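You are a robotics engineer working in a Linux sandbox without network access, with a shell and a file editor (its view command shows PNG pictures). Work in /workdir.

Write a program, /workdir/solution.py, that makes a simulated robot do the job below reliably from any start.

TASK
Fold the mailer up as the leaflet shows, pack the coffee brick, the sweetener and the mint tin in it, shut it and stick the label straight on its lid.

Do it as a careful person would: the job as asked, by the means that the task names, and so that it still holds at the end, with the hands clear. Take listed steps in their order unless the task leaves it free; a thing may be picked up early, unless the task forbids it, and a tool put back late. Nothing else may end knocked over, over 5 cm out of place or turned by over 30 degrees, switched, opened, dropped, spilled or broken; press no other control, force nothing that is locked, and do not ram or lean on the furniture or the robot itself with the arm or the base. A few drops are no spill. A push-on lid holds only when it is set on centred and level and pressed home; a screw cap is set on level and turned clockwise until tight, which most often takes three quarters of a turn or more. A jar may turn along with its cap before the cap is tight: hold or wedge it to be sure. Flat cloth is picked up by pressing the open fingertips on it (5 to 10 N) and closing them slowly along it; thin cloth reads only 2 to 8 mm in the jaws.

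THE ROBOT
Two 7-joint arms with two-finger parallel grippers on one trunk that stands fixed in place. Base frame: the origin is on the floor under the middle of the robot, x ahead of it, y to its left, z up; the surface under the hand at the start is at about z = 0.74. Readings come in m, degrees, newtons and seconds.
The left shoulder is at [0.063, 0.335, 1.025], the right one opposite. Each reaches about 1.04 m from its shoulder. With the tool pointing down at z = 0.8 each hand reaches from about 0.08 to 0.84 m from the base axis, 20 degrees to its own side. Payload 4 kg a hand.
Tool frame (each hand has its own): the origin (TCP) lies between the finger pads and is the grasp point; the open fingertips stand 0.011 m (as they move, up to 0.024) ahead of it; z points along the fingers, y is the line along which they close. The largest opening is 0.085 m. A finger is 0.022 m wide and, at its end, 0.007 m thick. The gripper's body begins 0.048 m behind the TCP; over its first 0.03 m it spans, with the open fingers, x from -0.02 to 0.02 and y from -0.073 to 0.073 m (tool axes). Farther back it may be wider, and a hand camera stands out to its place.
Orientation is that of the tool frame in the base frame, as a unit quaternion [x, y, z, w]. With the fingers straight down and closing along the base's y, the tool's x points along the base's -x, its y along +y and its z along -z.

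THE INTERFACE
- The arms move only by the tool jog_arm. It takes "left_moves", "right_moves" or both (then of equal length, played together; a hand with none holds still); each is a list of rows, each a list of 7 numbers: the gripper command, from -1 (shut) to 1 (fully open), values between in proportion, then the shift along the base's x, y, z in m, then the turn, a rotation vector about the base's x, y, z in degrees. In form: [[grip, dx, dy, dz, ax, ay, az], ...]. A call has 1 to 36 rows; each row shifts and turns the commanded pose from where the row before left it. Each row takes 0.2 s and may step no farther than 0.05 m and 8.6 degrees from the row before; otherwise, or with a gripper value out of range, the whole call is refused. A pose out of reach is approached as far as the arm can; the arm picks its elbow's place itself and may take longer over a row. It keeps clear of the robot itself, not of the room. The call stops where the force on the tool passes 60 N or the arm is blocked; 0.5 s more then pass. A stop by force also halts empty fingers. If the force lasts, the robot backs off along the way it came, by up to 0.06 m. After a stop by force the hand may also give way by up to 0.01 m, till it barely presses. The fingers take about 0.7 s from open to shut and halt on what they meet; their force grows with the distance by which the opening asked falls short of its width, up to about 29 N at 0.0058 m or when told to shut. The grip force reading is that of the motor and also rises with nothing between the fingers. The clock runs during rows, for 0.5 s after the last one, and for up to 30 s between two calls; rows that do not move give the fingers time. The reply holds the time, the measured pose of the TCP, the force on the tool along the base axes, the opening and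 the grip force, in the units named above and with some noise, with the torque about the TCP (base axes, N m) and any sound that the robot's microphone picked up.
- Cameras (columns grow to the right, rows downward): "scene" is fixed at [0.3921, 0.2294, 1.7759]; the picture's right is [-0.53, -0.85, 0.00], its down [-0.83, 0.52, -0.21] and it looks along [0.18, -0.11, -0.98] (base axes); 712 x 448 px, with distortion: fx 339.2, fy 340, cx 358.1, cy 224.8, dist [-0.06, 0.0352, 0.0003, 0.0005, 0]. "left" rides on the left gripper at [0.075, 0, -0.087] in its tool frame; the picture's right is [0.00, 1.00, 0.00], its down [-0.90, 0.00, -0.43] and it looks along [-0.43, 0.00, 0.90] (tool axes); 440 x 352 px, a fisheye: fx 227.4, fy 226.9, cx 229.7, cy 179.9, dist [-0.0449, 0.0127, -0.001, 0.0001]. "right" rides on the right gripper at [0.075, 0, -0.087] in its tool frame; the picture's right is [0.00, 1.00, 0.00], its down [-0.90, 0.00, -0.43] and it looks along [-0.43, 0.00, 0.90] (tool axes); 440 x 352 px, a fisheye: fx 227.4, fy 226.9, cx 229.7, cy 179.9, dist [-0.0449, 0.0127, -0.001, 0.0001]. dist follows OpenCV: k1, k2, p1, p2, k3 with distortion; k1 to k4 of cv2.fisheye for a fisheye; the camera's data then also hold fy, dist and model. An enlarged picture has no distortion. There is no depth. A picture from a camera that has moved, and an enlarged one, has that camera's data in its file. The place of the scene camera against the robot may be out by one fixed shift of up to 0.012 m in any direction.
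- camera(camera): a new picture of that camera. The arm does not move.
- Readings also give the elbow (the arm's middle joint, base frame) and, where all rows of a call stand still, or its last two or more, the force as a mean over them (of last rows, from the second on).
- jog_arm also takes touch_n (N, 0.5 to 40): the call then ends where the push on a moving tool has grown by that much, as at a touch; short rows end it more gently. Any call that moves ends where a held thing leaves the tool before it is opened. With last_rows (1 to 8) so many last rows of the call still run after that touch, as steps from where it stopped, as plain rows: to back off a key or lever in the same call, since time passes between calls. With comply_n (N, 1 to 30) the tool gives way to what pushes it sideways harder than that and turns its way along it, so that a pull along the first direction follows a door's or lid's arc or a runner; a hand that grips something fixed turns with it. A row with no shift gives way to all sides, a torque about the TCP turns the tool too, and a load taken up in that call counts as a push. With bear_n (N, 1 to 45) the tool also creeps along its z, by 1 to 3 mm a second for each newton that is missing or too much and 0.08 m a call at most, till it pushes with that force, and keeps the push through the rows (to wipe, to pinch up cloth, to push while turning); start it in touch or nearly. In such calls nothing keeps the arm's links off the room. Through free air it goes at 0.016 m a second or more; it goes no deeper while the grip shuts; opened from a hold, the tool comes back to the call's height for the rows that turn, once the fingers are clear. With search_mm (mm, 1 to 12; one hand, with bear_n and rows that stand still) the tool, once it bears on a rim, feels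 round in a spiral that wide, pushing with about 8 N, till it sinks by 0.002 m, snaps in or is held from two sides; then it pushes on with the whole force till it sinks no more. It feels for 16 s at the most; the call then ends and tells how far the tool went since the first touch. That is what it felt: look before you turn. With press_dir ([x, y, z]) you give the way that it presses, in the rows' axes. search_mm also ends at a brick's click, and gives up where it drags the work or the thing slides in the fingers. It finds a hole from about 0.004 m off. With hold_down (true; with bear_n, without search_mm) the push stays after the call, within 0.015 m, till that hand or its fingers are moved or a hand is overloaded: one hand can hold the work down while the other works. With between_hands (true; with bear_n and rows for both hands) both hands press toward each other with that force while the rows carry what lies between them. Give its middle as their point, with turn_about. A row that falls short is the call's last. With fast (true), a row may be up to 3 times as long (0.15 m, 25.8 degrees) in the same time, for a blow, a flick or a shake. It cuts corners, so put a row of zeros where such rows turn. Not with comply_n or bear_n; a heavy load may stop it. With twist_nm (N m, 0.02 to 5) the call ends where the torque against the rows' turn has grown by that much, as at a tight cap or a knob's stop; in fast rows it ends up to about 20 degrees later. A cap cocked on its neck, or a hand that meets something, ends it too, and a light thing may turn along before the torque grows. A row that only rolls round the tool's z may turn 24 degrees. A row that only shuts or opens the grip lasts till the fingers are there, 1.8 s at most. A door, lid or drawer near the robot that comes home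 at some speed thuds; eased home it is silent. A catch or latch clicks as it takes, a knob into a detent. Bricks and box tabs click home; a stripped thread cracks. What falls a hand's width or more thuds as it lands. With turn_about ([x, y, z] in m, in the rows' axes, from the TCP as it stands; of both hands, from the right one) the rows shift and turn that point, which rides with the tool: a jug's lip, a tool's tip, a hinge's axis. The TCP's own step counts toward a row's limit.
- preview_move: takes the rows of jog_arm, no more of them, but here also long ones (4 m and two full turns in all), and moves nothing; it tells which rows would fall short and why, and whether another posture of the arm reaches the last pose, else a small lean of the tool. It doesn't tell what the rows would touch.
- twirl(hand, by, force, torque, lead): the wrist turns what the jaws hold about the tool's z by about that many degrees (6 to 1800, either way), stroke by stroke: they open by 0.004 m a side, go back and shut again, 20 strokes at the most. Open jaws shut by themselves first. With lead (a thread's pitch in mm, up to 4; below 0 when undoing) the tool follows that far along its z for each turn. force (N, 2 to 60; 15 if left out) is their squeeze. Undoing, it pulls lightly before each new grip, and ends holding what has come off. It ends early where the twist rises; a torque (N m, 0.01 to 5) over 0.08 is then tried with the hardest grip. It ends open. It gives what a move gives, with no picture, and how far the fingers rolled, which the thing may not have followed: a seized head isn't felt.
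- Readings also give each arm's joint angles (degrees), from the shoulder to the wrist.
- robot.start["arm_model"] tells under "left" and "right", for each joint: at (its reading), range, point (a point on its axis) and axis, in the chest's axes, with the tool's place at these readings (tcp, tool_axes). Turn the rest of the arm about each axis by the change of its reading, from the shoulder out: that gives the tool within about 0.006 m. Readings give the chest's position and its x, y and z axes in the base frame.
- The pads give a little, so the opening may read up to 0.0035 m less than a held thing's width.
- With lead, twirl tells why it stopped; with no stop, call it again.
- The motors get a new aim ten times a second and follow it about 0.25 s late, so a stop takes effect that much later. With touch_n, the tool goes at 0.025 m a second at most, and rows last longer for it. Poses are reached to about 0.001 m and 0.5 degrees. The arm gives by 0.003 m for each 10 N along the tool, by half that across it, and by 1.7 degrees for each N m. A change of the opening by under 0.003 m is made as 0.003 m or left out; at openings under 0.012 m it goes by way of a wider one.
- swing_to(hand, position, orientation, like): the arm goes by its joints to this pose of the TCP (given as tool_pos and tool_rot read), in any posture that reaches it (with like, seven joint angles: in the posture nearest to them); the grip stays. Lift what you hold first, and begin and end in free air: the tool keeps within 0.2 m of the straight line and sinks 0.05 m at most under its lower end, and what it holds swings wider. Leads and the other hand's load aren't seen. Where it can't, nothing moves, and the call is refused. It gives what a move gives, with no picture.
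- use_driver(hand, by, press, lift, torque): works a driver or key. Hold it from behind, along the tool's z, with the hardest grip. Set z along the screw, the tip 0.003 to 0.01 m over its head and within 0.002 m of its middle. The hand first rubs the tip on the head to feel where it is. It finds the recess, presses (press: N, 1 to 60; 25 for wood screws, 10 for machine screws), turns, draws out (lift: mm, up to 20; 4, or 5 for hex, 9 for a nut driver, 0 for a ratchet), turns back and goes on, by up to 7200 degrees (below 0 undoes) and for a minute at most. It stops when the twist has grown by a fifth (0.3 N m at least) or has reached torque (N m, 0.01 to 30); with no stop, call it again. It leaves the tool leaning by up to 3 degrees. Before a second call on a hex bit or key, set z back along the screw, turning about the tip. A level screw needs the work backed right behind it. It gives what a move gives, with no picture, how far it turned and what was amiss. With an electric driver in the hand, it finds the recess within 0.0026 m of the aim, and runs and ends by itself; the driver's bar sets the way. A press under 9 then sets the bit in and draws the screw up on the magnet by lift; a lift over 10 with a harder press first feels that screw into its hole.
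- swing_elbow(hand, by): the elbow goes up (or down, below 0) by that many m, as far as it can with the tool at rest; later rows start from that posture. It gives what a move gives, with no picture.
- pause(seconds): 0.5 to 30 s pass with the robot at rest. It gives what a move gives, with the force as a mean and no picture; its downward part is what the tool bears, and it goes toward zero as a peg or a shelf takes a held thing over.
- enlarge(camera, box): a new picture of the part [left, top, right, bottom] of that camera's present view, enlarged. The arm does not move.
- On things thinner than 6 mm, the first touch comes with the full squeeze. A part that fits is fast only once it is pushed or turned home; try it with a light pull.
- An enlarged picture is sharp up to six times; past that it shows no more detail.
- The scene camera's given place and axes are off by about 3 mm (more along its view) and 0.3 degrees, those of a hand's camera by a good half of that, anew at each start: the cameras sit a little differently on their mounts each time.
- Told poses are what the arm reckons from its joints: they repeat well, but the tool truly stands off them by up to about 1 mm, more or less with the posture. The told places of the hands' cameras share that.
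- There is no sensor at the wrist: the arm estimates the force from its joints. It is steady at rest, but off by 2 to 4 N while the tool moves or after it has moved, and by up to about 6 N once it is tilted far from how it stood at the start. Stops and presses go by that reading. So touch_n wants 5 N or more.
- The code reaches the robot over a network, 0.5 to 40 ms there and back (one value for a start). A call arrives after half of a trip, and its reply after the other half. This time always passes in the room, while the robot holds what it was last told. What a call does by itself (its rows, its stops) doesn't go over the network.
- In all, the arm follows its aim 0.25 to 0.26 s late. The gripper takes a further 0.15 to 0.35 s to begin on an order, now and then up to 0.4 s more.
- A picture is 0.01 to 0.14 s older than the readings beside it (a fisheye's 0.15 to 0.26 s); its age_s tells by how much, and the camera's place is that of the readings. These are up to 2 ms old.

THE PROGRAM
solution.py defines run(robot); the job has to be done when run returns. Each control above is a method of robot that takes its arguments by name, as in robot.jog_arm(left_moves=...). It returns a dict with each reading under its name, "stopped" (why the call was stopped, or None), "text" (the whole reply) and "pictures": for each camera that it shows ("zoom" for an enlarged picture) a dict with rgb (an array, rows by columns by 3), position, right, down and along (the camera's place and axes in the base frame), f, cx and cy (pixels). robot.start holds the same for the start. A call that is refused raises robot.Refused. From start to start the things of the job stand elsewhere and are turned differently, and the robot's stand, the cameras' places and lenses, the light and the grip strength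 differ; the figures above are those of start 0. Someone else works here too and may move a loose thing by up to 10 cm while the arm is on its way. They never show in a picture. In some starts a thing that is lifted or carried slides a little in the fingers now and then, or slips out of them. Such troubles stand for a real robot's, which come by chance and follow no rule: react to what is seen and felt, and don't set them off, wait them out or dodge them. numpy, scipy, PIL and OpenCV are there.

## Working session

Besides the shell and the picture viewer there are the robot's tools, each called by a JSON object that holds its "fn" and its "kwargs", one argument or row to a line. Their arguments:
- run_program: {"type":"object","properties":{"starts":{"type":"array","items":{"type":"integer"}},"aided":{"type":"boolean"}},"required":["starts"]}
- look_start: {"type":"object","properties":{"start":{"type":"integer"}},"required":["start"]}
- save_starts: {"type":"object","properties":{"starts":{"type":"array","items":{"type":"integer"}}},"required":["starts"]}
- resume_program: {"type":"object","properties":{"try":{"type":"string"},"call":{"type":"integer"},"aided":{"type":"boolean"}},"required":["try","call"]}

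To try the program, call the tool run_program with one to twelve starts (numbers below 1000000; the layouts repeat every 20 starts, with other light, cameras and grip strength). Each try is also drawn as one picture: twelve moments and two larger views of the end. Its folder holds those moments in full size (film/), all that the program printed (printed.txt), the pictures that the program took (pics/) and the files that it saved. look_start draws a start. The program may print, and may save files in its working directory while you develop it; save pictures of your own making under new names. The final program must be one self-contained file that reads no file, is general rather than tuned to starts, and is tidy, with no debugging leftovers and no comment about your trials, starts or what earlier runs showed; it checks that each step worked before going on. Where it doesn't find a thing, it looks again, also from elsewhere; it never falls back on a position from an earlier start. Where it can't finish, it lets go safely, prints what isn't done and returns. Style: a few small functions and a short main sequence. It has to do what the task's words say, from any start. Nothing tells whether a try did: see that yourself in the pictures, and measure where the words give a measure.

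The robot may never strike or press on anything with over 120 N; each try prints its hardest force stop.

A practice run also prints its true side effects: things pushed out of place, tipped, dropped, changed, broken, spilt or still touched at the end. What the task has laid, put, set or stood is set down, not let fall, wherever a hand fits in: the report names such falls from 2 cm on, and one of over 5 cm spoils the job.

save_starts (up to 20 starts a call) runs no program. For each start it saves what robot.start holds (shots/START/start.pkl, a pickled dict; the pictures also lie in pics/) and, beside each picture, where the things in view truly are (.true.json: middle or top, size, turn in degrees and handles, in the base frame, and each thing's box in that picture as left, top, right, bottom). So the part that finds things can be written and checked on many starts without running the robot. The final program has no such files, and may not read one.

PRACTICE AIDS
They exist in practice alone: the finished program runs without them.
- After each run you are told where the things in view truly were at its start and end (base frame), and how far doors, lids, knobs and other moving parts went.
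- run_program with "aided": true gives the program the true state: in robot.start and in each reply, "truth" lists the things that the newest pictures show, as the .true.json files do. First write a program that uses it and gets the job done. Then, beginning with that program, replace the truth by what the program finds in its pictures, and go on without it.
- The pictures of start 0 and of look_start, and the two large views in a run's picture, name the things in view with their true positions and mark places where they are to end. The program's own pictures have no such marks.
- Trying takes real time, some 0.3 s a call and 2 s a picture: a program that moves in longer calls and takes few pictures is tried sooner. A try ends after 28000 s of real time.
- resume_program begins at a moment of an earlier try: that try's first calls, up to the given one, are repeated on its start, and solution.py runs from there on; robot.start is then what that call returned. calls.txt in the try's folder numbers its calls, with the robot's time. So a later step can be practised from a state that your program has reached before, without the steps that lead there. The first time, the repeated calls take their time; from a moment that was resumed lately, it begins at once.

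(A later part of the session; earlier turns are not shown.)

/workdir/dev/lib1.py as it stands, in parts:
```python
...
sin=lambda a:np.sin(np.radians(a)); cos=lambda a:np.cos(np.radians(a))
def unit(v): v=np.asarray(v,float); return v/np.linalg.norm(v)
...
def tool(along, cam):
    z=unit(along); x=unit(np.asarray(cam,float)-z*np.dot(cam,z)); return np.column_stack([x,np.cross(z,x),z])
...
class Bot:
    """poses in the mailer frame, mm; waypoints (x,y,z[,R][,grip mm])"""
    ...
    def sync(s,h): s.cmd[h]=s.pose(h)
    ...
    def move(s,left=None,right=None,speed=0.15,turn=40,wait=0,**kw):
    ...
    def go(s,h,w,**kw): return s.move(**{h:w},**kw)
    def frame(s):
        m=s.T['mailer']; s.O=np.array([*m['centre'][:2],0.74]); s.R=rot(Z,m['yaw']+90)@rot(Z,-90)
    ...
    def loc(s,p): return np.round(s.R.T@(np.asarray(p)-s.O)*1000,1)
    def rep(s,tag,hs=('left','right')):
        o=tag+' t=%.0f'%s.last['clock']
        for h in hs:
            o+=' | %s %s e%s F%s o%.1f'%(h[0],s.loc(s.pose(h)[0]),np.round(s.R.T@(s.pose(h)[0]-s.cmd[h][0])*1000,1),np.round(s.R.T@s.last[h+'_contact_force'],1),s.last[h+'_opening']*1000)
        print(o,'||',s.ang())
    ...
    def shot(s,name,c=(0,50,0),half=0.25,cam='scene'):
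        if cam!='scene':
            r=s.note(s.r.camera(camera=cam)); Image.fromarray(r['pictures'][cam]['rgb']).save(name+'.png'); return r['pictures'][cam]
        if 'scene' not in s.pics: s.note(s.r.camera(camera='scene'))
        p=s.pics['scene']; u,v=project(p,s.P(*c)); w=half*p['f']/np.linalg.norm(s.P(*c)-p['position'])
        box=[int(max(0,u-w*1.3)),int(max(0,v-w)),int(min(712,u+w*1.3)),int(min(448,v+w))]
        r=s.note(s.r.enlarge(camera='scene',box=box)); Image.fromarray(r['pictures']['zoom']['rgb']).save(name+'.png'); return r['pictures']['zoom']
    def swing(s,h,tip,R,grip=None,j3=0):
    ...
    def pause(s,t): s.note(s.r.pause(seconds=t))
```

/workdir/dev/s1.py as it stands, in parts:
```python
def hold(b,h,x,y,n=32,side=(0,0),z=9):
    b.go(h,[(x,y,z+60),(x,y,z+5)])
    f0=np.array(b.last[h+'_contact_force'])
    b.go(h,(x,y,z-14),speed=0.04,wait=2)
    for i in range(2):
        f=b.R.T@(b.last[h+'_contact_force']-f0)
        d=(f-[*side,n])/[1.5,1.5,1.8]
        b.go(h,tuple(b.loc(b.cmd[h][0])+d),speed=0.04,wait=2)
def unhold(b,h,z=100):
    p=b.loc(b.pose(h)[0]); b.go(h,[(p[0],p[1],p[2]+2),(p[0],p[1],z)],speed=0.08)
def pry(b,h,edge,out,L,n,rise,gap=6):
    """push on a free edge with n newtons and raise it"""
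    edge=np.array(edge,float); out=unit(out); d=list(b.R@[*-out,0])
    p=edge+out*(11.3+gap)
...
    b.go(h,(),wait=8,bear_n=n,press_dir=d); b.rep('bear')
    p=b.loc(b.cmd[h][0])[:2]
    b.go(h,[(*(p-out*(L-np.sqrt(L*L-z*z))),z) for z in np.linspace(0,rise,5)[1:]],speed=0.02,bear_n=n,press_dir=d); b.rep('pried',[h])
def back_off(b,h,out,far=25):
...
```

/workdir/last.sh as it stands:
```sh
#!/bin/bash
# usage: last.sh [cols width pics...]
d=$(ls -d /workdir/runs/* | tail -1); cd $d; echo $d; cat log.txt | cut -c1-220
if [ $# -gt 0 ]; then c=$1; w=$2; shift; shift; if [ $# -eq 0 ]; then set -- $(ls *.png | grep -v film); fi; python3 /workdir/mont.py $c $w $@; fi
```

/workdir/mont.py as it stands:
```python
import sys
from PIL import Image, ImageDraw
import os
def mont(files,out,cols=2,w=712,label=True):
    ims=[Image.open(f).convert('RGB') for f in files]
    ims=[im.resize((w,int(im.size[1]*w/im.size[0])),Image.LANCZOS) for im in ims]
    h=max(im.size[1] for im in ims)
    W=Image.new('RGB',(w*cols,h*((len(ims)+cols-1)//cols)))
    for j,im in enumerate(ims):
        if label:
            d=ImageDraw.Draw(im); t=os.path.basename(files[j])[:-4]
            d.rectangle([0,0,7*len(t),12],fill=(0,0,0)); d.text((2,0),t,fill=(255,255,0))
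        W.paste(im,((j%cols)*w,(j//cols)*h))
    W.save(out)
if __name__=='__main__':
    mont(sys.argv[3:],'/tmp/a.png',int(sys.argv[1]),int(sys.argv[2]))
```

```bash
cd /workdir; sed -n 26,40p runs/021_start2/calls.txt; cat > dev/e4.py <<'E'
def run(robot):
    b=Bot(robot); h='right'; out=unit((0.33,0.95))
    hold(b,'left',20,-5)
    d=list(b.R@[*-out,0]); p=np.array((128,246))+out*17.3; L=140
    for n,zs in ((12,(20,40,60,80)),(12,(20,40,60,80,95,105,115))):
        b.go(h,[(*p,60),(*p,4)]); b.go(h,(*p,-1.5),speed=0.03,wait=1)
        b.go(h,(),wait=8,bear_n=n,press_dir=d); b.rep('bear',[h]); z0=0
        for z in zs:
            q=b.loc(b.cmd[h][0]); b.go(h,(q[0],q[1]-(np.sqrt(L*L-z0*z0)-np.sqrt(L*L-z*z)),q[2]+z-z0),speed=0.02,bear_n=n,press_dir=d); b.rep('up',[h]); z0=z
        b.shot('a%d'%len(zs))
        back_off(b,h,(0,1),70); b.frame()
E
cat dev/lib1.py dev/s1.py dev/e4.py > solution.py
```

```text
26 61.6 s jog_arm
27 64.7 s jog_arm
28 75.2 s pause
29 77.1 s jog_arm
30 79.2 s jog_arm
31 80.1 s jog_arm
32 87.9 s swing_to
33 89.2 s jog_arm
34 90.7 s jog_arm
35 91.9 s jog_arm
36 93.0 s jog_arm
37 94.1 s jog_arm
38 95.0 s jog_arm
39 97.4 s jog_arm
40 98.1 s jog_arm
```

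{"fn": "resume_program", "kwargs": {
  "try": "021_start2",
  "call": 32,
  "aided": true
}}

```text
start 2: the program ran to its end; ended at 124 s after 26 calls; force stops 0; side effects: parcel is still touched; picture: runs/022_start2/film.png
truly, at the start (base frame, m): mailer middle [0.445, -0.063, 0.741], turned -80.0 degrees; coffee brick middle [0.381, 0.233, 0.751], turned -73.0 degrees; mailer inside top [0.449, -0.063, 0.743], turned -80.0 degrees; sweetener middle [0.478, 0.256, 0.75], turned 18.0 degrees; mint tin middle [0.58, 0.189, 0.75], turned -108.0 degrees; label middle [0.611, -0.319, 0.815], turned -100.0 degrees; mailer right outer wall middle [0.469, -0.199, 0.741], turned to 0.0 degrees (shut 90.0, open 0.0); mailer right wall top middle [0.476, -0.236, 0.741], turned to 0.0 degrees (shut 90.0, open 0.0); mailer right back ear middle [0.566, -0.174, 0.741], turned to 0.0 degrees (shut 90.0, open 0.0); mailer right inner wall middle [0.483, -0.273, 0.741], turned to 0.0 degrees (shut 90.0, open 0.0); mailer right front ear middle [0.37, -0.209, 0.741], turned to -0.0 degrees (shut 90.0, open 0.0); label feeder middle [0.646, -0.325, 0.777], turned -100.0 degrees; mailer left back ear middle [0.52, 0.082, 0.741], turned to 0.0 degrees (shut 90.0, open 0.0); mailer left inner wall middle [0.407, 0.146, 0.741], turned to 0.0 degrees (shut 90.0, open 0.0); mailer back wall middle [0.544, -0.045, 0.741], turned to -0.0 degrees (shut 90.0, open 0.0); mailer left lid wing middle [0.622, 0.089, 0.741], turned to 0.0 degrees (shut 90.0, open 0.0)
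truly, at the end (base frame, m): mailer middle [0.428, -0.054, 0.741], turned -86.0 degrees; coffee brick middle [0.382, 0.239, 0.751], turned -74.0 degrees; mailer inside top [0.432, -0.053, 0.743], turned -86.0 degrees; sweetener middle [0.478, 0.256, 0.75], turned 18.0 degrees; mint tin middle [0.58, 0.189, 0.75], turned -108.0 degrees; label middle [0.611, -0.319, 0.815], turned -100.0 degrees; mailer front wall middle [0.36, -0.058, 0.776], turned to 87.0 degrees (shut 90.0, open 0.0); mailer back wall middle [0.529, -0.047, 0.741], turned to 0.0 degrees (shut 90.0, open 0.0); mailer right lid wing middle [0.633, -0.158, 0.766], turned to 6.1 degrees (shut 90.0, open 0.0); mailer right outer wall middle [0.438, -0.191, 0.741], turned to 0.0 degrees (shut 90.0, open 0.0); mailer right front ear middle [0.363, -0.188, 0.774], turned to -12.2 degrees (shut 90.0, open 0.0); mailer left outer wall middle [0.419, 0.084, 0.741], turned to 0.0 degrees (shut 90.0, open 0.0); mailer left front ear middle [0.345, 0.07, 0.774], turned to -12.2 degrees (shut 90.0, open 0.0); mailer tuck flap middle [0.715, -0.034, 0.795], turned to -1.0 degrees (shut 90.0, open 0.0); mailer right back ear middle [0.537, -0.177, 0.742], turned to 0.0 degrees (shut 90.0, open 0.0); mailer right wall top middle [0.44, -0.229, 0.742], turned to 0.7 degrees (shut 90.0, open 0.0)
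truly, parts that move: mailer right outer wall turns from 90 (shut) to 0 (open) degrees: 0 at the start, -0.1 to 0 on the way, 0 at the end; mailer right wall top turns from 90 (shut) to 0 (open) degrees: 0 at the start, 0 to 0.8 on the way, 0.7 at the end; mailer right back ear turns from 90 (shut) to 0 (open) degrees: 0 at the start, 0 to 0 on the way, 0 at the end; mailer right inner wall turns from 90 (shut) to 0 (open) degrees: 0 at the start, 0 to 0 on the way, -0 at the end; mailer right front ear turns from 90 (shut) to 0 (open) degrees: -0 at the start, -27.9 to 0.1 on the way, -12.2 at the end; mailer left back ear turns from 90 (shut) to 0 (open) degrees: 0 at the start, 0 to 0 on the way, 0 at the end; mailer left inner wall turns from 90 (shut) to 0 (open) degrees: 0 at the start, 0 to 0 on the way, -0 at the end; mailer back wall turns from 90 (shut) to 0 (open) degrees: -0 at the start, -0 to 11.4 on the way, 0 at the end
```

```bash
cd /workdir; ./last.sh 2 600
```

```text
/workdir/runs/022_start2
bear t=98 | r [133.2 257.    1.2] e[0. 0. 0.] F[ 2.5 11.5  0. ] o0.0 || [ 1.  -0.1] -86.0 0 fw=87 lfe=-12 rfe=-12
up t=99 | r [133.7 254.6  20.8] e[0. 0. 0.] F[3.6 9.4 0.1] o0.0 || [ 1.  -0.1] -86.0 0 bw=3 fw=87 lfe=-12 lid=4 rfe=-12 rlw=3
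up t=101 | r [133.4 250.8  40.8] e[0. 0. 0.] F[ 3.6 10.2  1.6] o0.0 || [ 1.  -0.1] -86.0 0 bw=6 fw=87 lfe=-12 lid=9 rfe=-12 rlw=6
up t=103 | r [133.4 243.5  62. ] e[0. 0. 0.] F[3.9 9.9 1.9] o0.0 || [ 1.  -0.1] -86.0 0 bw=10 fw=87 lfe=-12 lid=14 rfe=-12 rlw=9
up t=104 | r [133.1 232.1  80.8] e[0. 0. 0.] F[4.  7.3 2.8] o0.0 || [ 1.  -0.1] -86.0 0 bw=10 fw=87 lfe=-12 lid=24 rfe=-12 rlw=13
off t=106 | r [129.8 297.6  78.5] e[0. 0. 0.] F[ 0.5  0.3 -0.6] o0.0 || [ 1.  -0.1] -86.0 0 fw=87 lfe=-12 rfe=-12
bear t=111 | r [132.2 255.8   1.5] e[0. 0. 0.] F[ 2.7 10.9  0.8] o0.0 || [-0.1 -1. ] -86.0 0 fw=87 lfe=-12 lid=5 rfe=-12
up t=113 | r [132.2 252.1  20.4] e[0. 0. 0.] F[3.4 9.5 0.4] o0.0 || [-0.1 -1. ] -86.0 0 fw=87 lfe=-12 lid=14 rfe=-12 rlw=3
up t=114 | r [132.4 246.   41.3] e[0. 0. 0.] F[3.6 9.5 2.4] o0.0 || [-0.1 -1. ] -86.0 0 bw=2 fw=87 lfe=-12 lid=20 rfe=-12 rlw=7
up t=116 | r [132.  236.9  60.5] e[0. 0. 0.] F[4.8 7.9 2.2] o0.0 || [-0.1 -1. ] -86.0 0 bw=5 fw=87 lfe=-12 lid=26 rfe=-12 rlw=10
up t=118 | r [131.8 222.9  79.5] e[0. 0. 0.] F[3.4 5.9 2. ] o0.0 || [-0.1 -1. ] -86.0 0 bw=7 fw=87 lfe=-12 lid=35 rfe=-12 rlw=14
up t=120 | r [130.6 206.8  93.4] e[0. 0. 0.] F[3.6 5.2 1.9] o0.0 || [-0.1 -1. ] -86.0 0 bw=7 fw=87 lfe=-12 lid=45 rfe=-12 rlw=14
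up t=121 | r [128.3 191.4 102.9] e[0. 0. 0.] F[2.8 2.4 0.8] o0.0 || [-0.1 -1. ] -86.0 0 bw=9 fw=87 lfe=-12 lid=53 rfe=-12 rlw=12
up t=122 | r [127.5 174.2 112.5] e[0. 0. 0.] F[4.6 2.9 0.3] o0.0 || [-0.1 -1. ] -86.0 0 bw=11 fw=87 lfe=-12 lid=58 rfe=-12 rlw=20 tf=-4
off t=124 | r [123.7 240.8 111.9] e[0. 0. 0.] F[ 0.4 -0.4  0.8] o0.0 || [-0.1 -1. ] -86.0 0 fw=87 lfe=-12 rfe=-12 rlw=6
```

```bash
cd /workdir; cat > dev/e4.py <<'E'
def drag(b,h,p,d):
    b.go(h,[(*p,60),(*p,14)]); b.go(h,(*p,0),speed=0.05,wait=1)
    q=np.add(p,d); b.go(h,(*(q+unit(d)*5),0),speed=0.06,wait=1); b.rep('drag',[h]); unhold(b,h); b.frame()
def run(robot):
    b=Bot(robot); h='right'
    drag(b,'left',(0,45),(0,-40))
    b.go('left',(-20,180,100))
    RR=tool((-0.36,0,-1),(0,1,0))
    b.swing(h,(60,330,80),RR)
    hold(b,'left',-20,180,side=(0,-3))
    pry(b,h,(45,328.5),(0,1),63.5,14,33); back_off(b,h,(0,1)); b.frame()
    pry(b,h,(45,328.5),(0,1),63.5,12,43); p=b.loc(b.cmd[h][0]); b.go(h,[(45,p[1]-15,47),(45,270,47)],speed=0.06); b.rep('over'); back_off(b,h,(0,1),60); b.frame()
    def at(a,r=48,x=65): return (x,265+11.3+r*cos(a)+1.2*sin(a),2.7+r*sin(a)-1.2*cos(a))
    b.go(h,[(65,325,38),(65,295,42)]+[at(t) for t in (90,105,120,135)],speed=0.1,wait=1); b.rep('fold')
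    b.go(h,[at(120),at(90),(65,305,50),(65,305,100)]); b.rep('rest',['right'])
    unhold(b,'left',120); b.frame()
    b.go('left',(-160,20,120,tool((0.6,0,-1),(-1,0,0))))
    hold(b,'left',-160,20)
    RP=lambda psi:tool((-0.0,-cos(psi),-sin(psi)),(1,0,0))
    b.go(h,[(30,275,110,RP(100),85)]); b.go(h,[(30,275,25)]); b.shot('a')
    b.go(h,(0,),wait=3); b.go(h,(30,263,35),wait=2); b.rep('pinch')
    for a,psi in ((10,100),(20,100),(35,100),(50,100),(70,100),(90,103),(110,108),(125,112),(135,115),(142,115),(148,115)):
        R0=200.5
        b.go(h,(30,66.5+R0*cos(a)+35*cos(psi),1.2+R0*sin(a)+35*sin(psi),RP(psi)),speed=0.08); b.rep('arc%d'%a,[h])
    b.shot('b'); b.pause(10); b.rep('held',[h])
E
cat dev/lib1.py dev/s1.py dev/e4.py > solution.py
```

```text
(no output)
```

{"fn": "resume_program", "kwargs": {
  "try": "021_start2",
  "call": 30,
  "aided": true
}}

```text
start 2: the program ran to its end; ended at 168 s after 48 calls; force stops 0; side effects: parcel flap is still touched; parcel left side is still touched; picture: runs/023_start2/film.png
truly, at the start (base frame, m): mailer middle [0.445, -0.063, 0.741], turned -80.0 degrees; coffee brick middle [0.381, 0.233, 0.751], turned -73.0 degrees; mailer inside top [0.449, -0.063, 0.743], turned -80.0 degrees; sweetener middle [0.478, 0.256, 0.75], turned 18.0 degrees; mint tin middle [0.58, 0.189, 0.75], turned -108.0 degrees; label middle [0.611, -0.319, 0.815], turned -100.0 degrees; mailer right outer wall middle [0.469, -0.199, 0.741], turned to 0.0 degrees (shut 90.0, open 0.0); mailer right wall top middle [0.476, -0.236, 0.741], turned to 0.0 degrees (shut 90.0, open 0.0); mailer right back ear middle [0.566, -0.174, 0.741], turned to 0.0 degrees (shut 90.0, open 0.0); mailer right inner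 wall middle [0.483, -0.273, 0.741], turned to 0.0 degrees (shut 90.0, open 0.0); mailer right front ear middle [0.37, -0.209, 0.741], turned to -0.0 degrees (shut 90.0, open 0.0); label feeder middle [0.646, -0.325, 0.777], turned -100.0 degrees; mailer left back ear middle [0.52, 0.082, 0.741], turned to 0.0 degrees (shut 90.0, open 0.0); mailer left inner wall middle [0.407, 0.146, 0.741], turned to 0.0 degrees (shut 90.0, open 0.0); mailer back wall middle [0.544, -0.045, 0.741], turned to -0.0 degrees (shut 90.0, open 0.0); mailer left lid wing middle [0.622, 0.089, 0.741], turned to 0.0 degrees (shut 90.0, open 0.0)
truly, at the end (base frame, m): mailer middle [0.392, -0.055, 0.744], turned -89.0 degrees; coffee brick middle [0.382, 0.239, 0.751], turned -74.0 degrees; mailer inside top [0.396, -0.055, 0.746], turned -89.0 degrees; sweetener middle [0.478, 0.256, 0.75], turned 18.0 degrees; mint tin middle [0.58, 0.189, 0.75], turned -108.0 degrees; label middle [0.611, -0.319, 0.815], turned -100.0 degrees; mailer left wall top middle [0.389, 0.121, 0.741], turned to 5.2 degrees (shut 90.0, open 0.0); mailer tuck flap middle [0.283, -0.059, 0.886], turned to -32.0 degrees (shut 90.0, open 0.0); mailer left outer wall middle [0.39, 0.083, 0.744], turned to -4.9 degrees (shut 90.0, open 0.0); mailer left inner wall middle [0.389, 0.158, 0.742], turned to -0.0 degrees (shut 90.0, open 0.0); mailer left back ear middle [0.434, 0.075, 0.771], turned to -6.8 degrees (shut 90.0, open 0.0); mailer left lid wing middle [0.348, 0.061, 0.826], turned to 0.3 degrees (shut 90.0, open 0.0); mailer left front ear middle [0.315, 0.073, 0.779], turned to -12.2 degrees (shut 90.0, open 0.0); mailer lid middle [0.351, -0.057, 0.824], turned to 9.1 degrees (shut 90.0, open 0.0);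 mailer front wall middle [0.324, -0.057, 0.778], turned to 86.7 degrees (shut 90.0, open 0.0); mailer right lid wing middle [0.352, -0.175, 0.822], turned to 0.1 degrees (shut 90.0, open 0.0)
truly, parts that move: mailer right outer wall turns from 90 (shut) to 0 (open) degrees: 0 at the start, -0.1 to 0 on the way, 0 at the end; mailer right wall top turns from 90 (shut) to 0 (open) degrees: 0 at the start, 0 to 0.8 on the way, 0.5 at the end; mailer right back ear turns from 90 (shut) to 0 (open) degrees: 0 at the start, 0 to 0 on the way, 0 at the end; mailer right inner wall turns from 90 (shut) to 0 (open) degrees: 0 at the start, 0 to 0 on the way, -0 at the end; mailer right front ear turns from 90 (shut) to 0 (open) degrees: -0 at the start, -27.9 to 0.1 on the way, -12.2 at the end; mailer left back ear turns from 90 (shut) to 0 (open) degrees: 0 at the start, -6.8 to 0.1 on the way, -6.8 at the end; mailer left inner wall turns from 90 (shut) to 0 (open) degrees: 0 at the start, 0 to 0 on the way, -0 at the end; mailer back wall turns from 90 (shut) to 0 (open) degrees: -0 at the start, -0.1 to 106.7 on the way, 106.7 at the end
```

```bash
cd /workdir; ./last.sh 2 600
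```

```text
/workdir/runs/023_start2
drag t=83 | l [-1.2  7.2  9.1] e[-1.2  7.2  9.1] F[-0.6  6.8 14.6] o0.0 || [  2.1 -27.2] -85.0 0 fw=87 lfe=-12 rfe=-12
   swing right [13.5, 67.4, 11.9, 32.6, -31.2, 80.7, 1.0]
down t=104 | r [ 44.8 345.1   2.2] e[-0.2 -0.7  3.7] F[ 1.  -0.6  4.7] o0.0 || [1.1 0.9] -85.0 0 
bear t=106 | l [-19.2 179.6   8.9] e[ 4.7  1.9 22.3] F[-1.3 -4.6 33. ] o0.0 | r [ 48.2 337.4   2.6] e[0. 0. 0.] F[ 2.3 13.8  0.3] o0.0 || [-2.1 -0.8] -86.0 0 
pried t=109 | r [ 43.1 319.3  27.9] e[0. 0. 0.] F[-0.3 -1.3 -0.7] o0.0 || [-2.2 -1.8] -87.0 0 tf=7
off t=110 | r [ 44.9 345.2  29.5] e[0. 0. 0.] F[-0.2 -0.3  0.6] o0.0 || [-2.2 -1.8] -87.0 0 tf=7
down t=112 | r [ 44.9 346.9   2.1] e[-0.1  1.1  3.6] F[ 0.1 -1.3  4.7] o0.0 || [0. 0.] -87.0 0 tf=7
bear t=114 | l [-22.9 180.2   8.9] e[ 5.1  1.5 22.3] F[-0.8 -5.  33.2] o0.0 | r [ 45.9 339.1   2.6] e[0. 0. 0.] F[ 0.4 11.7  3.1] o0.0 || [-1.   0.1] -87.0 0 tf=7
pried t=118 | r [ 46.2 319.6  41.4] e[0. 0. 0.] F[0.5 7.  0.7] o0.0 || [-1.   0.1] -87.0 0 tf=48
over t=119 | l [-22.9 180.2   9. ] e[ 5.1  1.5 22.4] F[-0.6 -4.9 33. ] o0.0 | r [ 44.4 267.9  44.3] e[-0.6 -2.1 -2.7] F[-0.2  5.3  0. ] o0.0 || [-1.   0.1] -87.0 0 tf=104
off t=120 | r [ 43.  324.   41.5] e[0. 0. 0.] F[ 0.6 -0.8  0.8] o0.0 || [-1.   0.1] -87.0 0 tf=50
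fold t=123 | l [-21.9 180.    9. ] e[ 5.1  1.4 22.4] F[-1.4 -8.1 33.5] o0.0 | r [ 65.8 250.3  43.9] e[0.8 7.1 6.4] F[-0.3 10.3  3.3] o0.0 || [0. 0.] -87.0 0 tf=124
rest t=125 | r [ 64.9 305.4 100.4] e[-0.1  0.4  0.4] F[0.7 0.7 0.6] o0.0 || [0. 0.] -87.0 0 tf=63
pinch t=143 | l [-160.1   20.7    8.2] e[ 2.2  4.9 15.8] F[ 1.4  2.  35. ] o0.0 | r [ 28.9 264.   34.5] e[-1.1  1.  -0.5] F[-2.3  1.5 -0.1] o3.2 || [1.1 1.9] -87.0 0 lfe=-12 lwt=2 lid=2 tf=96
arc10 t=144 | r [ 30.  258.3  69.4] e[-0.   0.4 -1. ] F[ 0.3 -1.4 -1.2] o3.2 || [1.1 1.9] -87.0 0 bw=8 lfe=-12 lwt=2 lid=7 tf=84
arc20 t=146 | r [ 29.5 248.4 102.5] e[-0.5 -0.4 -1.7] F[-0.  -2.7 -2.6] o3.2 || [1.1 1.9] -87.0 0 bw=16 lfe=-12 low=-2 lwt=3 lid=10 tf=74
arc35 t=147 | r [ 29.2 224.6 148.5] e[-0.8 -0.1 -2.1] F[-2.4 -2.  -3.5] o2.8 || [1.1 1.9] -87.0 0 bw=30 lfe=-12 low=-5 lwt=6 lid=10 tf=60
arc50 t=148 | r [ 29.4 189.9 187.1] e[-0.6  0.6 -2.2] F[-2.3 -2.1 -3.8] o2.8 || [0.1 2. ] -87.0 0 bw=44 lfe=-12 low=-7 lwt=8 lid=10 tf=46
arc70 t=150 | r [ 29.6 129.8 222.8] e[-0.4  0.8 -1.3] F[-2.3  0.3 -3.6] o2.8 || [0.1 2. ] -87.0 0 bw=66 lfe=-12 low=-9 lwt=9 lid=8 tf=27
arc90 t=151 | r [ 29.6  60.8 233.7] e[-0.4  2.2 -2.1] F[-2.2  1.  -4.3] o2.8 || [0.1 1. ] -87.0 0 bw=86 lfe=-12 low=-9 lwt=10 lid=7 tf=10
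arc110 t=153 | r [ 30.3  -9.8 220.8] e[ 0.3  3.1 -2.1] F[-1.6  3.6 -3.3] o2.8 || [0.1 1. ] -87.0 0 bw=107 lfe=-12 low=-10 lwt=10 lid=6 tf=-4
arc125 t=154 | r [ 29.8 -57.6 196.3] e[-0.2  4.  -1.6] F[-2.6  5.3 -4. ] o3.2 || [0. 0.] -87.0 0 fw=87 lfe=-12 low=-10 lwt=10 lid=5 tf=-14
arc135 t=155 | r [ 28.9 -85.6 173.8] e[-1.1  4.5 -0.9] F[-2.9  6.6 -4.1] o3.2 || [ 0.9 -1.1] -88.0 0 fw=87 lfe=-12 low=-9 lwt=10 lid=5 tf=-21
arc142 t=156 | r [  29.1 -100.9  156.2] e[-0.9  5.4 -0.2] F[-3.   6.4 -2.1] o3.2 || [ 1.8 -4.1] -88.0 0 fw=87 lfe=-12 low=-7 lwt=8 lid=7 tf=-26
arc148 t=157 | r [  29.  -112.9  138.3] e[-1.   5.4 -0.9] F[-1.9  9.  -1.7] o3.2 || [ 1.7 -5.1] -89.0 1 fw=87 lbe=-3 lfe=-12 low=-5 lwt=6 lid=11 tf=-33
held t=168 | r [  29.  -113.5  138.5] e[-1.   4.8 -0.6] F[-2.1  6.5 -1.2] o3.6 || [ 1.7 -6.1] -89.0 1 fw=87 lbe=-7 lfe=-12 low=-5 lwt=5 lid=9 tf=-32
```

```bash
cd /workdir; tail -2 runs/023_start2/calls.txt; cat >> dev/s1.py <<'E'
def drag(b,h,p,d):
    b.go(h,[(*p,90),(*p,14)]); b.go(h,(*p,-2),speed=0.05,wait=1)
    q=np.add(p,d); b.go(h,(*(q+unit(d)*5),-2),speed=0.06,wait=1); b.go(h,(*q,-2)); b.rep('drag',[h]); unhold(b,h); b.frame()
def ears(b,h,s,peak=150):
    for e,R in ((-1,tool((-0.45*s,-0.2,-1),(s,0,0))),(1,tool((-0.55*s,0.35,-1),(s,0,0)))):
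        def at(a,r=46,z=22):
            o=11+4*sin(a)
            return (s*(100+r*cos(a)+o*sin(a)),e*(69-r*sin(a)+o*cos(a)),z)
        b.go(h,[(s*200,e*100,110,R),(s*185,e*100,22),at(-25)])
        b.go(h,[at(a) for a in (0,30,60,90)],speed=0.08); b.rep('ear90',[h])
        b.go(h,[at(a) for a in (110,130,peak)],speed=0.08,wait=2); b.pause(5); b.rep('ear',[h])
        b.shot('ear%d%d'%(s,e),c=(0,0,30),half=0.17)
        b.go(h,[at(a) for a in (120,90,70)]+[(s*150,e*10,40),(s*190,e*10,110)],speed=0.1); b.rep('rest',[h])
E
cat > dev/e4.py <<'E'
def run(robot):
    b=Bot(robot); h='right'
    RP=lambda psi:tool((-0.0,-cos(psi),-sin(psi)),(1,0,0)); R0=198.5
    b.go(h,[(30,66.5+R0*cos(a)+35*cos(psi),1.2+R0*sin(a)+35*sin(psi),RP(psi)) for a,psi in ((135,115),(120,110),(105,100),(90,90))],speed=0.1)
    b.go(h,(85,),wait=2); b.go(h,(30,66,300)); b.sync(h); unhold(b,'left',150); b.sync('left'); b.shot('a'); b.frame(); b.rep('back')
    b.move(left=(-40,0,150),right=(200,-40,200,tool((-0.45,0,-1),(1,0,0))))
    drag(b,'left',(0,0),(0,70))
    hold(b,'left',-40,0)
    ears(b,'right',1)
    unhold(b,'left',120); b.frame(); b.go('left',(-200,-40,150)); b.go('right',(20,0,120,tool((-0.45,0,-1),(1,0,0)))); hold(b,'right',10,0)
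    ears(b,'left',-1)
E
cat dev/lib1.py dev/s1.py dev/e4.py > solution.py
```

```text
77 157.2 s enlarge
78 168.1 s pause
```

```bash
cd /workdir; ls; cat dev/lib1.py dev/s1.py dev/e4.py; cat last.sh
```

```text
dev
last.sh
mont.py
pics
runs
shots
solution.py
start0
viz.py
import numpy as np, cv2, pickle
from scipy.spatial.transform import Rotation as Rot
from PIL import Image
np.set_printoptions(precision=1, suppress=True, linewidth=160)
X, Y, Z = np.eye(3)
sin=lambda a:np.sin(np.radians(a)); cos=lambda a:np.cos(np.radians(a))
def unit(v): v=np.asarray(v,float); return v/np.linalg.norm(v)
def rot(axis,deg): return Rot.from_rotvec(np.radians(deg)*unit(axis)).as_matrix()
def tool(along, cam):
    z=unit(along); x=unit(np.asarray(cam,float)-z*np.dot(cam,z)); return np.column_stack([x,np.cross(z,x),z])
def project(p,P):
    P=np.asarray(P,float); d=P-np.asarray(p['position'])
    x,y,z=d@np.asarray(p['right']),d@np.asarray(p['down']),d@np.asarray(p['along'])
    k=p.get('dist'); fy=p.get('fy',p['f'])
    if p.get('model')=='fisheye':
        r=np.hypot(x,y)+1e-12; t=np.arctan2(r,z); td=t*(1+k[0]*t**2+k[1]*t**4+k[2]*t**6+k[3]*t**8)
        u,v=x/r*td,y/r*td
    else:
        u,v=x/z,y/z
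        if k is not None:
            r2=u*u+v*v; s=1+k[0]*r2+k[1]*r2**2+k[4]*r2**3
            u,v=u*s+2*k[2]*u*v+k[3]*(r2+2*u*u),v*s+k[2]*(r2+2*v*v)+2*k[3]*u*v
    return np.stack([p['f']*u+p['cx'],fy*v+p['cy']],-1)
TIP=0.0235
LOG=open('log.txt','w')
def print(*a): LOG.write(' '.join(map(str,a))+'\n'); LOG.flush()
def G(mm): return float(np.clip(mm/42.5-1,-1,1))
class Bot:
    """poses in the mailer frame, mm; waypoints (x,y,z[,R][,grip mm])"""
    def __init__(s,robot):
        s.r=robot; s.last=robot.start; s.cmd={}; s.grip={}; s.pics=dict(robot.start.get('pictures',{})); s.T={}; s.now={}
        for h in ('left','right'):
            s.cmd[h]=s.pose(h); s.grip[h]=G(s.last[h+'_opening']*1000)
            if s.grip[h]<-0.9: s.grip[h]=-1
        s.note(robot.start)
        if 'mailer' not in s.T: s.note(robot.camera(camera='scene'))
        s.frame()
    def note(s,r):
        if 'left_tool_pos' in r: s.last=r
        s.pics.update(r.get('pictures') or {})
        t=r.get('truth')
        if t:
            s.now={}
            for x in (t if isinstance(t,list) else t['things']): s.T[x['name']]=x; s.now[x['name']]=x
        return r
    def pose(s,h):
        R=Rot.from_quat(s.last[h+'_tool_rot']).as_matrix()
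        return np.array(s.last[h+'_tool_pos'])+R[:,2]*TIP,R
    def sync(s,h): s.cmd[h]=s.pose(h)
    def parse(s,h,w):
        p,R=s.cmd[h]; w=list(w); g=None
        if w and np.ndim(w[0])==0 and len(w)>=3: p=s.P(*w[:3]); w=w[3:]
        for e in w:
            if np.ndim(e)==2: R=s.R@e
            elif np.ndim(e)==1: p=s.P(*e)
            else: g=G(e)
        return p,R,g
    def move(s,left=None,right=None,speed=0.15,turn=40,wait=0,**kw):
        W={h:(w if isinstance(w,list) else [w]) for h,w in (('left',left),('right',right)) if w is not None}
        rows={h:[] for h in W}
        for k in range(max(len(w) for w in W.values())):
            goal={};n=1
            for h,w in W.items():
                p0,R0=s.cmd[h]; p1,R1,g=s.parse(h,w[min(k,len(w)-1)])
                if g is not None: s.grip[h]=g
                rv=Rot.from_matrix(R1@R0.T).as_rotvec(); goal[h]=(p0,R0,p1,R1,rv)
                n=max(n,int(np.ceil(np.linalg.norm(p1-p0)/(min(speed,0.22)*0.2)-1e-6)),int(np.ceil(np.degrees(np.linalg.norm(rv))/(min(turn,42)*0.2)-1e-6)))
            for h,(p0,R0,p1,R1,rv) in goal.items():
                prev=p0-R0[:,2]*TIP
                for i in range(1,n+1):
                    R=Rot.from_rotvec(rv*i/n).as_matrix()@R0; t=p0+(p1-p0)*i/n-R[:,2]*TIP
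                    rows[h].append([float(s.grip[h]),*map(float,t-prev),*map(float,np.degrees(rv)/n)]); prev=t
                s.cmd[h]=(p1,R1)
        for h in rows: rows[h]+=[[float(s.grip[h]),0,0,0,0,0,0]]*wait
        N=len(next(iter(rows.values())))
        for i in range(0,N,36):
            r=s.note(s.r.jog_arm(**{h+'_moves':v[i:i+36] for h,v in rows.items()},**kw)); short=False
            for l in r['text'].split('\n'):
                if any(w in l for w in ('short','sound','click','heard','note','reach')): print('   TEXT',l[:200]); short|='short' in l
            if r['stopped'] or short:
                print('   STOP',(r['stopped'] or '')[:90])
                for h in rows: s.sync(h)
                break
        if 'bear_n' in kw or 'comply_n' in kw:
            for h in rows: s.sync(h)
        return r
    def go(s,h,w,**kw): return s.move(**{h:w},**kw)
    def frame(s):
        m=s.T['mailer']; s.O=np.array([*m['centre'][:2],0.74]); s.R=rot(Z,m['yaw']+90)@rot(Z,-90)
    def P(s,x,y,z): return s.O+s.R@np.array([x,y,z])/1000
    def loc(s,p): return np.round(s.R.T@(np.asarray(p)-s.O)*1000,1)
    def rep(s,tag,hs=('left','right')):
        o=tag+' t=%.0f'%s.last['clock']
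        for h in hs:
            o+=' | %s %s e%s F%s o%.1f'%(h[0],s.loc(s.pose(h)[0]),np.round(s.R.T@(s.pose(h)[0]-s.cmd[h][0])*1000,1),np.round(s.R.T@s.last[h+'_contact_force'],1),s.last[h+'_opening']*1000)
        print(o,'||',s.ang())
    def ang(s):
        ab=lambda n:''.join(w[0] for w in n.split()[1:]) if n not in('mailer lid',) else 'lid'
        m=s.now.get('mailer')
        return (' '.join(map(str,(s.loc(m['centre'])[:2],m['yaw'],m['tilt']))) if m else '')+' '+(' '.join('%s=%.0f'%(ab(n),t['now']) for n,t in sorted(s.now.items()) if 'now' in t and n.startswith('mailer') and abs(t['now'])>1.5))
    def shot(s,name,c=(0,50,0),half=0.25,cam='scene'):
        if cam!='scene':
            r=s.note(s.r.camera(camera=cam)); Image.fromarray(r['pictures'][cam]['rgb']).save(name+'.png'); return r['pictures'][cam]
        if 'scene' not in s.pics: s.note(s.r.camera(camera='scene'))
        p=s.pics['scene']; u,v=project(p,s.P(*c)); w=half*p['f']/np.linalg.norm(s.P(*c)-p['position'])
        box=[int(max(0,u-w*1.3)),int(max(0,v-w)),int(min(712,u+w*1.3)),int(min(448,v+w))]
        r=s.note(s.r.enlarge(camera='scene',box=box)); Image.fromarray(r['pictures']['zoom']['rgb']).save(name+'.png'); return r['pictures']['zoom']
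    def swing(s,h,tip,R,grip=None,j3=0):
        tip=s.P(*tip); R=s.R@R
        t=tip-R[:,2]*TIP; w=t-R[:,2]*0.31; sg=1 if h=='right' else -1
        j1=np.degrees(np.arctan2(sg*w[1]+0.335,w[0]-0.06))
        r=s.note(s.r.swing_to(hand=h,position=list(map(float,t)),orientation=list(map(float,Rot.from_matrix(R).as_quat())),like=[float(j1),40,j3,85,0,55,0]))
        s.cmd[h]=(tip,R)
        if r['stopped']: print('   SWINGSTOP',r['stopped']); s.sync(h)
        if grip is not None and G(grip)!=s.grip[h]: s.go(h,(grip,))
        print('   swing',h,s.last[h+'_joint angles'])
    def hold(s,h,x,y,n=35):
        s.go(h,[(x,y,40),(x,y,11)])
        s.go(h,(),wait=8,bear_n=n,hold_down=True,press_dir=[0,0,-1])
    def lift(s,h,z=60):
        p=s.loc(s.pose(h)[0]); s.go(h,(p[0],p[1],z))
    def pause(s,t): s.note(s.r.pause(seconds=t))
def hold(b,h,x,y,n=32,side=(0,0),z=9):
    b.go(h,[(x,y,z+60),(x,y,z+5)])
    f0=np.array(b.last[h+'_contact_force'])
    b.go(h,(x,y,z-14),speed=0.04,wait=2)
    for i in range(2):
        f=b.R.T@(b.last[h+'_contact_force']-f0)
        d=(f-[*side,n])/[1.5,1.5,1.8]
        b.go(h,tuple(b.loc(b.cmd[h][0])+d),speed=0.04,wait=2)
def unhold(b,h,z=100):
    p=b.loc(b.pose(h)[0]); b.go(h,[(p[0],p[1],p[2]+2),(p[0],p[1],z)],speed=0.08)
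def pry(b,h,edge,out,L,n,rise,gap=6):
    """push on a free edge with n newtons and raise it"""
    edge=np.array(edge,float); out=unit(out); d=list(b.R@[*-out,0])
    p=edge+out*(11.3+gap)
    b.go(h,[(*p,50),(*p,4)]); b.go(h,(*p,-1.5),speed=0.03,wait=1); b.rep('down',[h])
    b.go(h,(),wait=8,bear_n=n,press_dir=d); b.rep('bear')
    p=b.loc(b.cmd[h][0])[:2]
    b.go(h,[(*(p-out*(L-np.sqrt(L*L-z*z))),z) for z in np.linspace(0,rise,5)[1:]],speed=0.02,bear_n=n,press_dir=d); b.rep('pried',[h])
def back_off(b,h,out,far=25):
    p=b.loc(b.pose(h)[0]); q=p[:2]+unit(out)*far; b.go(h,(*q,p[2]),wait=2); b.sync(h); b.rep('off',[h])
def slide(b,xy,yaw):
    b.swing('left',(-140,0,120),tool((0.5,0,-1),(-1,0,0)),0); b.swing('right',(140,0,120),tool((-0.5,0,-1),(1,0,0)),0)
    b.move(left=[(-140,0,15),(-140,0,0)],right=[(140,0,15),(140,0,0)],speed=0.1,wait=1); b.rep('press')
    O,R=b.O,b.R; a=yaw-np.degrees(np.arctan2(R[1,0],R[0,0])); d=b.loc([*xy,0.74])
    path=lambda s:[tuple(d*t+rot(Z,a*t)@[s*140,0,0]) for t in np.linspace(0,1,6)[1:]]
    b.move(left=path(-1),right=path(1),speed=0.06,wait=1); b.rep('slid')
    for i in range(2):
        e={h:np.array(path(s)[-1])-b.loc(b.pose(h)[0]) for h,s in (('left',-1),('right',1))}
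        b.move(**{h:tuple(b.loc(b.cmd[h][0])+e[h]*[1,1,0]) for h in e},speed=0.06,wait=1); b.rep('slid')
    b.move(left=path(-1)[-1],right=path(1)[-1],speed=0.06)
    b.move(left=(*path(-1)[-1][:2],100),right=(*path(1)[-1][:2],100)); b.frame(); print(b.T['mailer']['centre'],b.T['mailer']['yaw'])
def front_wall(b):
    b.move(left=(-20,40,100,tool((0.7,-0.1,-1),(-1,0,0))),right=[(100,-140,100,tool((0,0,-1),(1,-1,0))),(25,-152,80,tool((0,0,-1),(0,-1,0)))])
    hold(b,'left',0,45,side=(0,3))
    pry(b,'right',(25,-135),(0,-1),68.5,14,35); back_off(b,'right',(0,-1)); b.frame()
    pry(b,'right',(25,-135),(0,-1),68.5,12,46); p=b.loc(b.cmd['right'][0]); b.go('right',[(25,p[1]+15,50),(25,-72,50)],speed=0.06); b.rep('over'); back_off(b,'right',(0,-1),70); b.frame()
    def at(a,r=52,x=70): return (x,-66.5-11.3-r*cos(a)-1.2*sin(a),1.2+r*sin(a)-1.2*cos(a))
    b.go('right',[(70,-140,38),(70,-100,45)]+[at(t) for t in (90,105,120,135,150)],speed=0.1,wait=1); b.pause(10); b.rep('fold')
    b.go('right',[at(120),at(90),(70,-110,50),(70,-130,100)]); b.rep('rest',['right'])
    unhold(b,'left'); b.frame()
def back_wall(b):
    b.go('left',(20,-5,100))
    out=unit((0.33,0.95))
    b.swing('right',(130,270,60),tool((0,0,-1),(*out,0)))
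    hold(b,'left',20,-5)
    h='right'; d=list(b.R@[*-out,0]); p=np.array((128,246))+out*17.3
    for n in (8,11,14):
        b.go(h,[(*p,50),(*p,4)]); b.rep('above',[h]); b.go(h,(*p,-1.5),speed=0.03,wait=1); b.rep('down',[h])
        b.go(h,(),wait=8,bear_n=n,press_dir=d); b.rep('bear',[h])
        for dz in (3,3,6,10,20,20):
            q=b.loc(b.cmd[h][0]); b.go(h,(q[0],q[1],q[2]+dz),speed=0.02,bear_n=n,press_dir=d); b.rep('up',[h])
        back_off(b,h,out,45); b.frame()
def drag(b,h,p,d):
    b.go(h,[(*p,90),(*p,14)]); b.go(h,(*p,-2),speed=0.05,wait=1)
    q=np.add(p,d); b.go(h,(*(q+unit(d)*5),-2),speed=0.06,wait=1); b.go(h,(*q,-2)); b.rep('drag',[h]); unhold(b,h); b.frame()
def ears(b,h,s,peak=150):
    for e,R in ((-1,tool((-0.45*s,-0.2,-1),(s,0,0))),(1,tool((-0.55*s,0.35,-1),(s,0,0)))):
        def at(a,r=46,z=22):
            o=11+4*sin(a)
            return (s*(100+r*cos(a)+o*sin(a)),e*(69-r*sin(a)+o*cos(a)),z)
        b.go(h,[(s*200,e*100,110,R),(s*185,e*100,22),at(-25)])
        b.go(h,[at(a) for a in (0,30,60,90)],speed=0.08); b.rep('ear90',[h])
        b.go(h,[at(a) for a in (110,130,peak)],speed=0.08,wait=2); b.pause(5); b.rep('ear',[h])
        b.shot('ear%d%d'%(s,e),c=(0,0,30),half=0.17)
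        b.go(h,[at(a) for a in (120,90,70)]+[(s*150,e*10,40),(s*190,e*10,110)],speed=0.1); b.rep('rest',[h])
def run(robot):
    b=Bot(robot); h='right'
    RP=lambda psi:tool((-0.0,-cos(psi),-sin(psi)),(1,0,0)); R0=198.5
    b.go(h,[(30,66.5+R0*cos(a)+35*cos(psi),1.2+R0*sin(a)+35*sin(psi),RP(psi)) for a,psi in ((135,115),(120,110),(105,100),(90,90))],speed=0.1)
    b.go(h,(85,),wait=2); b.go(h,(30,66,300)); b.sync(h); unhold(b,'left',150); b.sync('left'); b.shot('a'); b.frame(); b.rep('back')
    b.move(left=(-40,0,150),right=(200,-40,200,tool((-0.45,0,-1),(1,0,0))))
    drag(b,'left',(0,0),(0,70))
    hold(b,'left',-40,0)
    ears(b,'right',1)
    unhold(b,'left',120); b.frame(); b.go('left',(-200,-40,150)); b.go('right',(20,0,120,tool((-0.45,0,-1),(1,0,0)))); hold(b,'right',10,0)
    ears(b,'left',-1)
#!/bin/bash
# usage: last.sh [cols width pics...]
d=$(ls -d /workdir/runs/* | tail -1); cd $d; echo $d; cat log.txt | cut -c1-220
if [ $# -gt 0 ]; then c=$1; w=$2; shift; shift; if [ $# -eq 0 ]; then set -- $(ls *.png | grep -v film); fi; python3 /workdir/mont.py $c $w $@; fi
```

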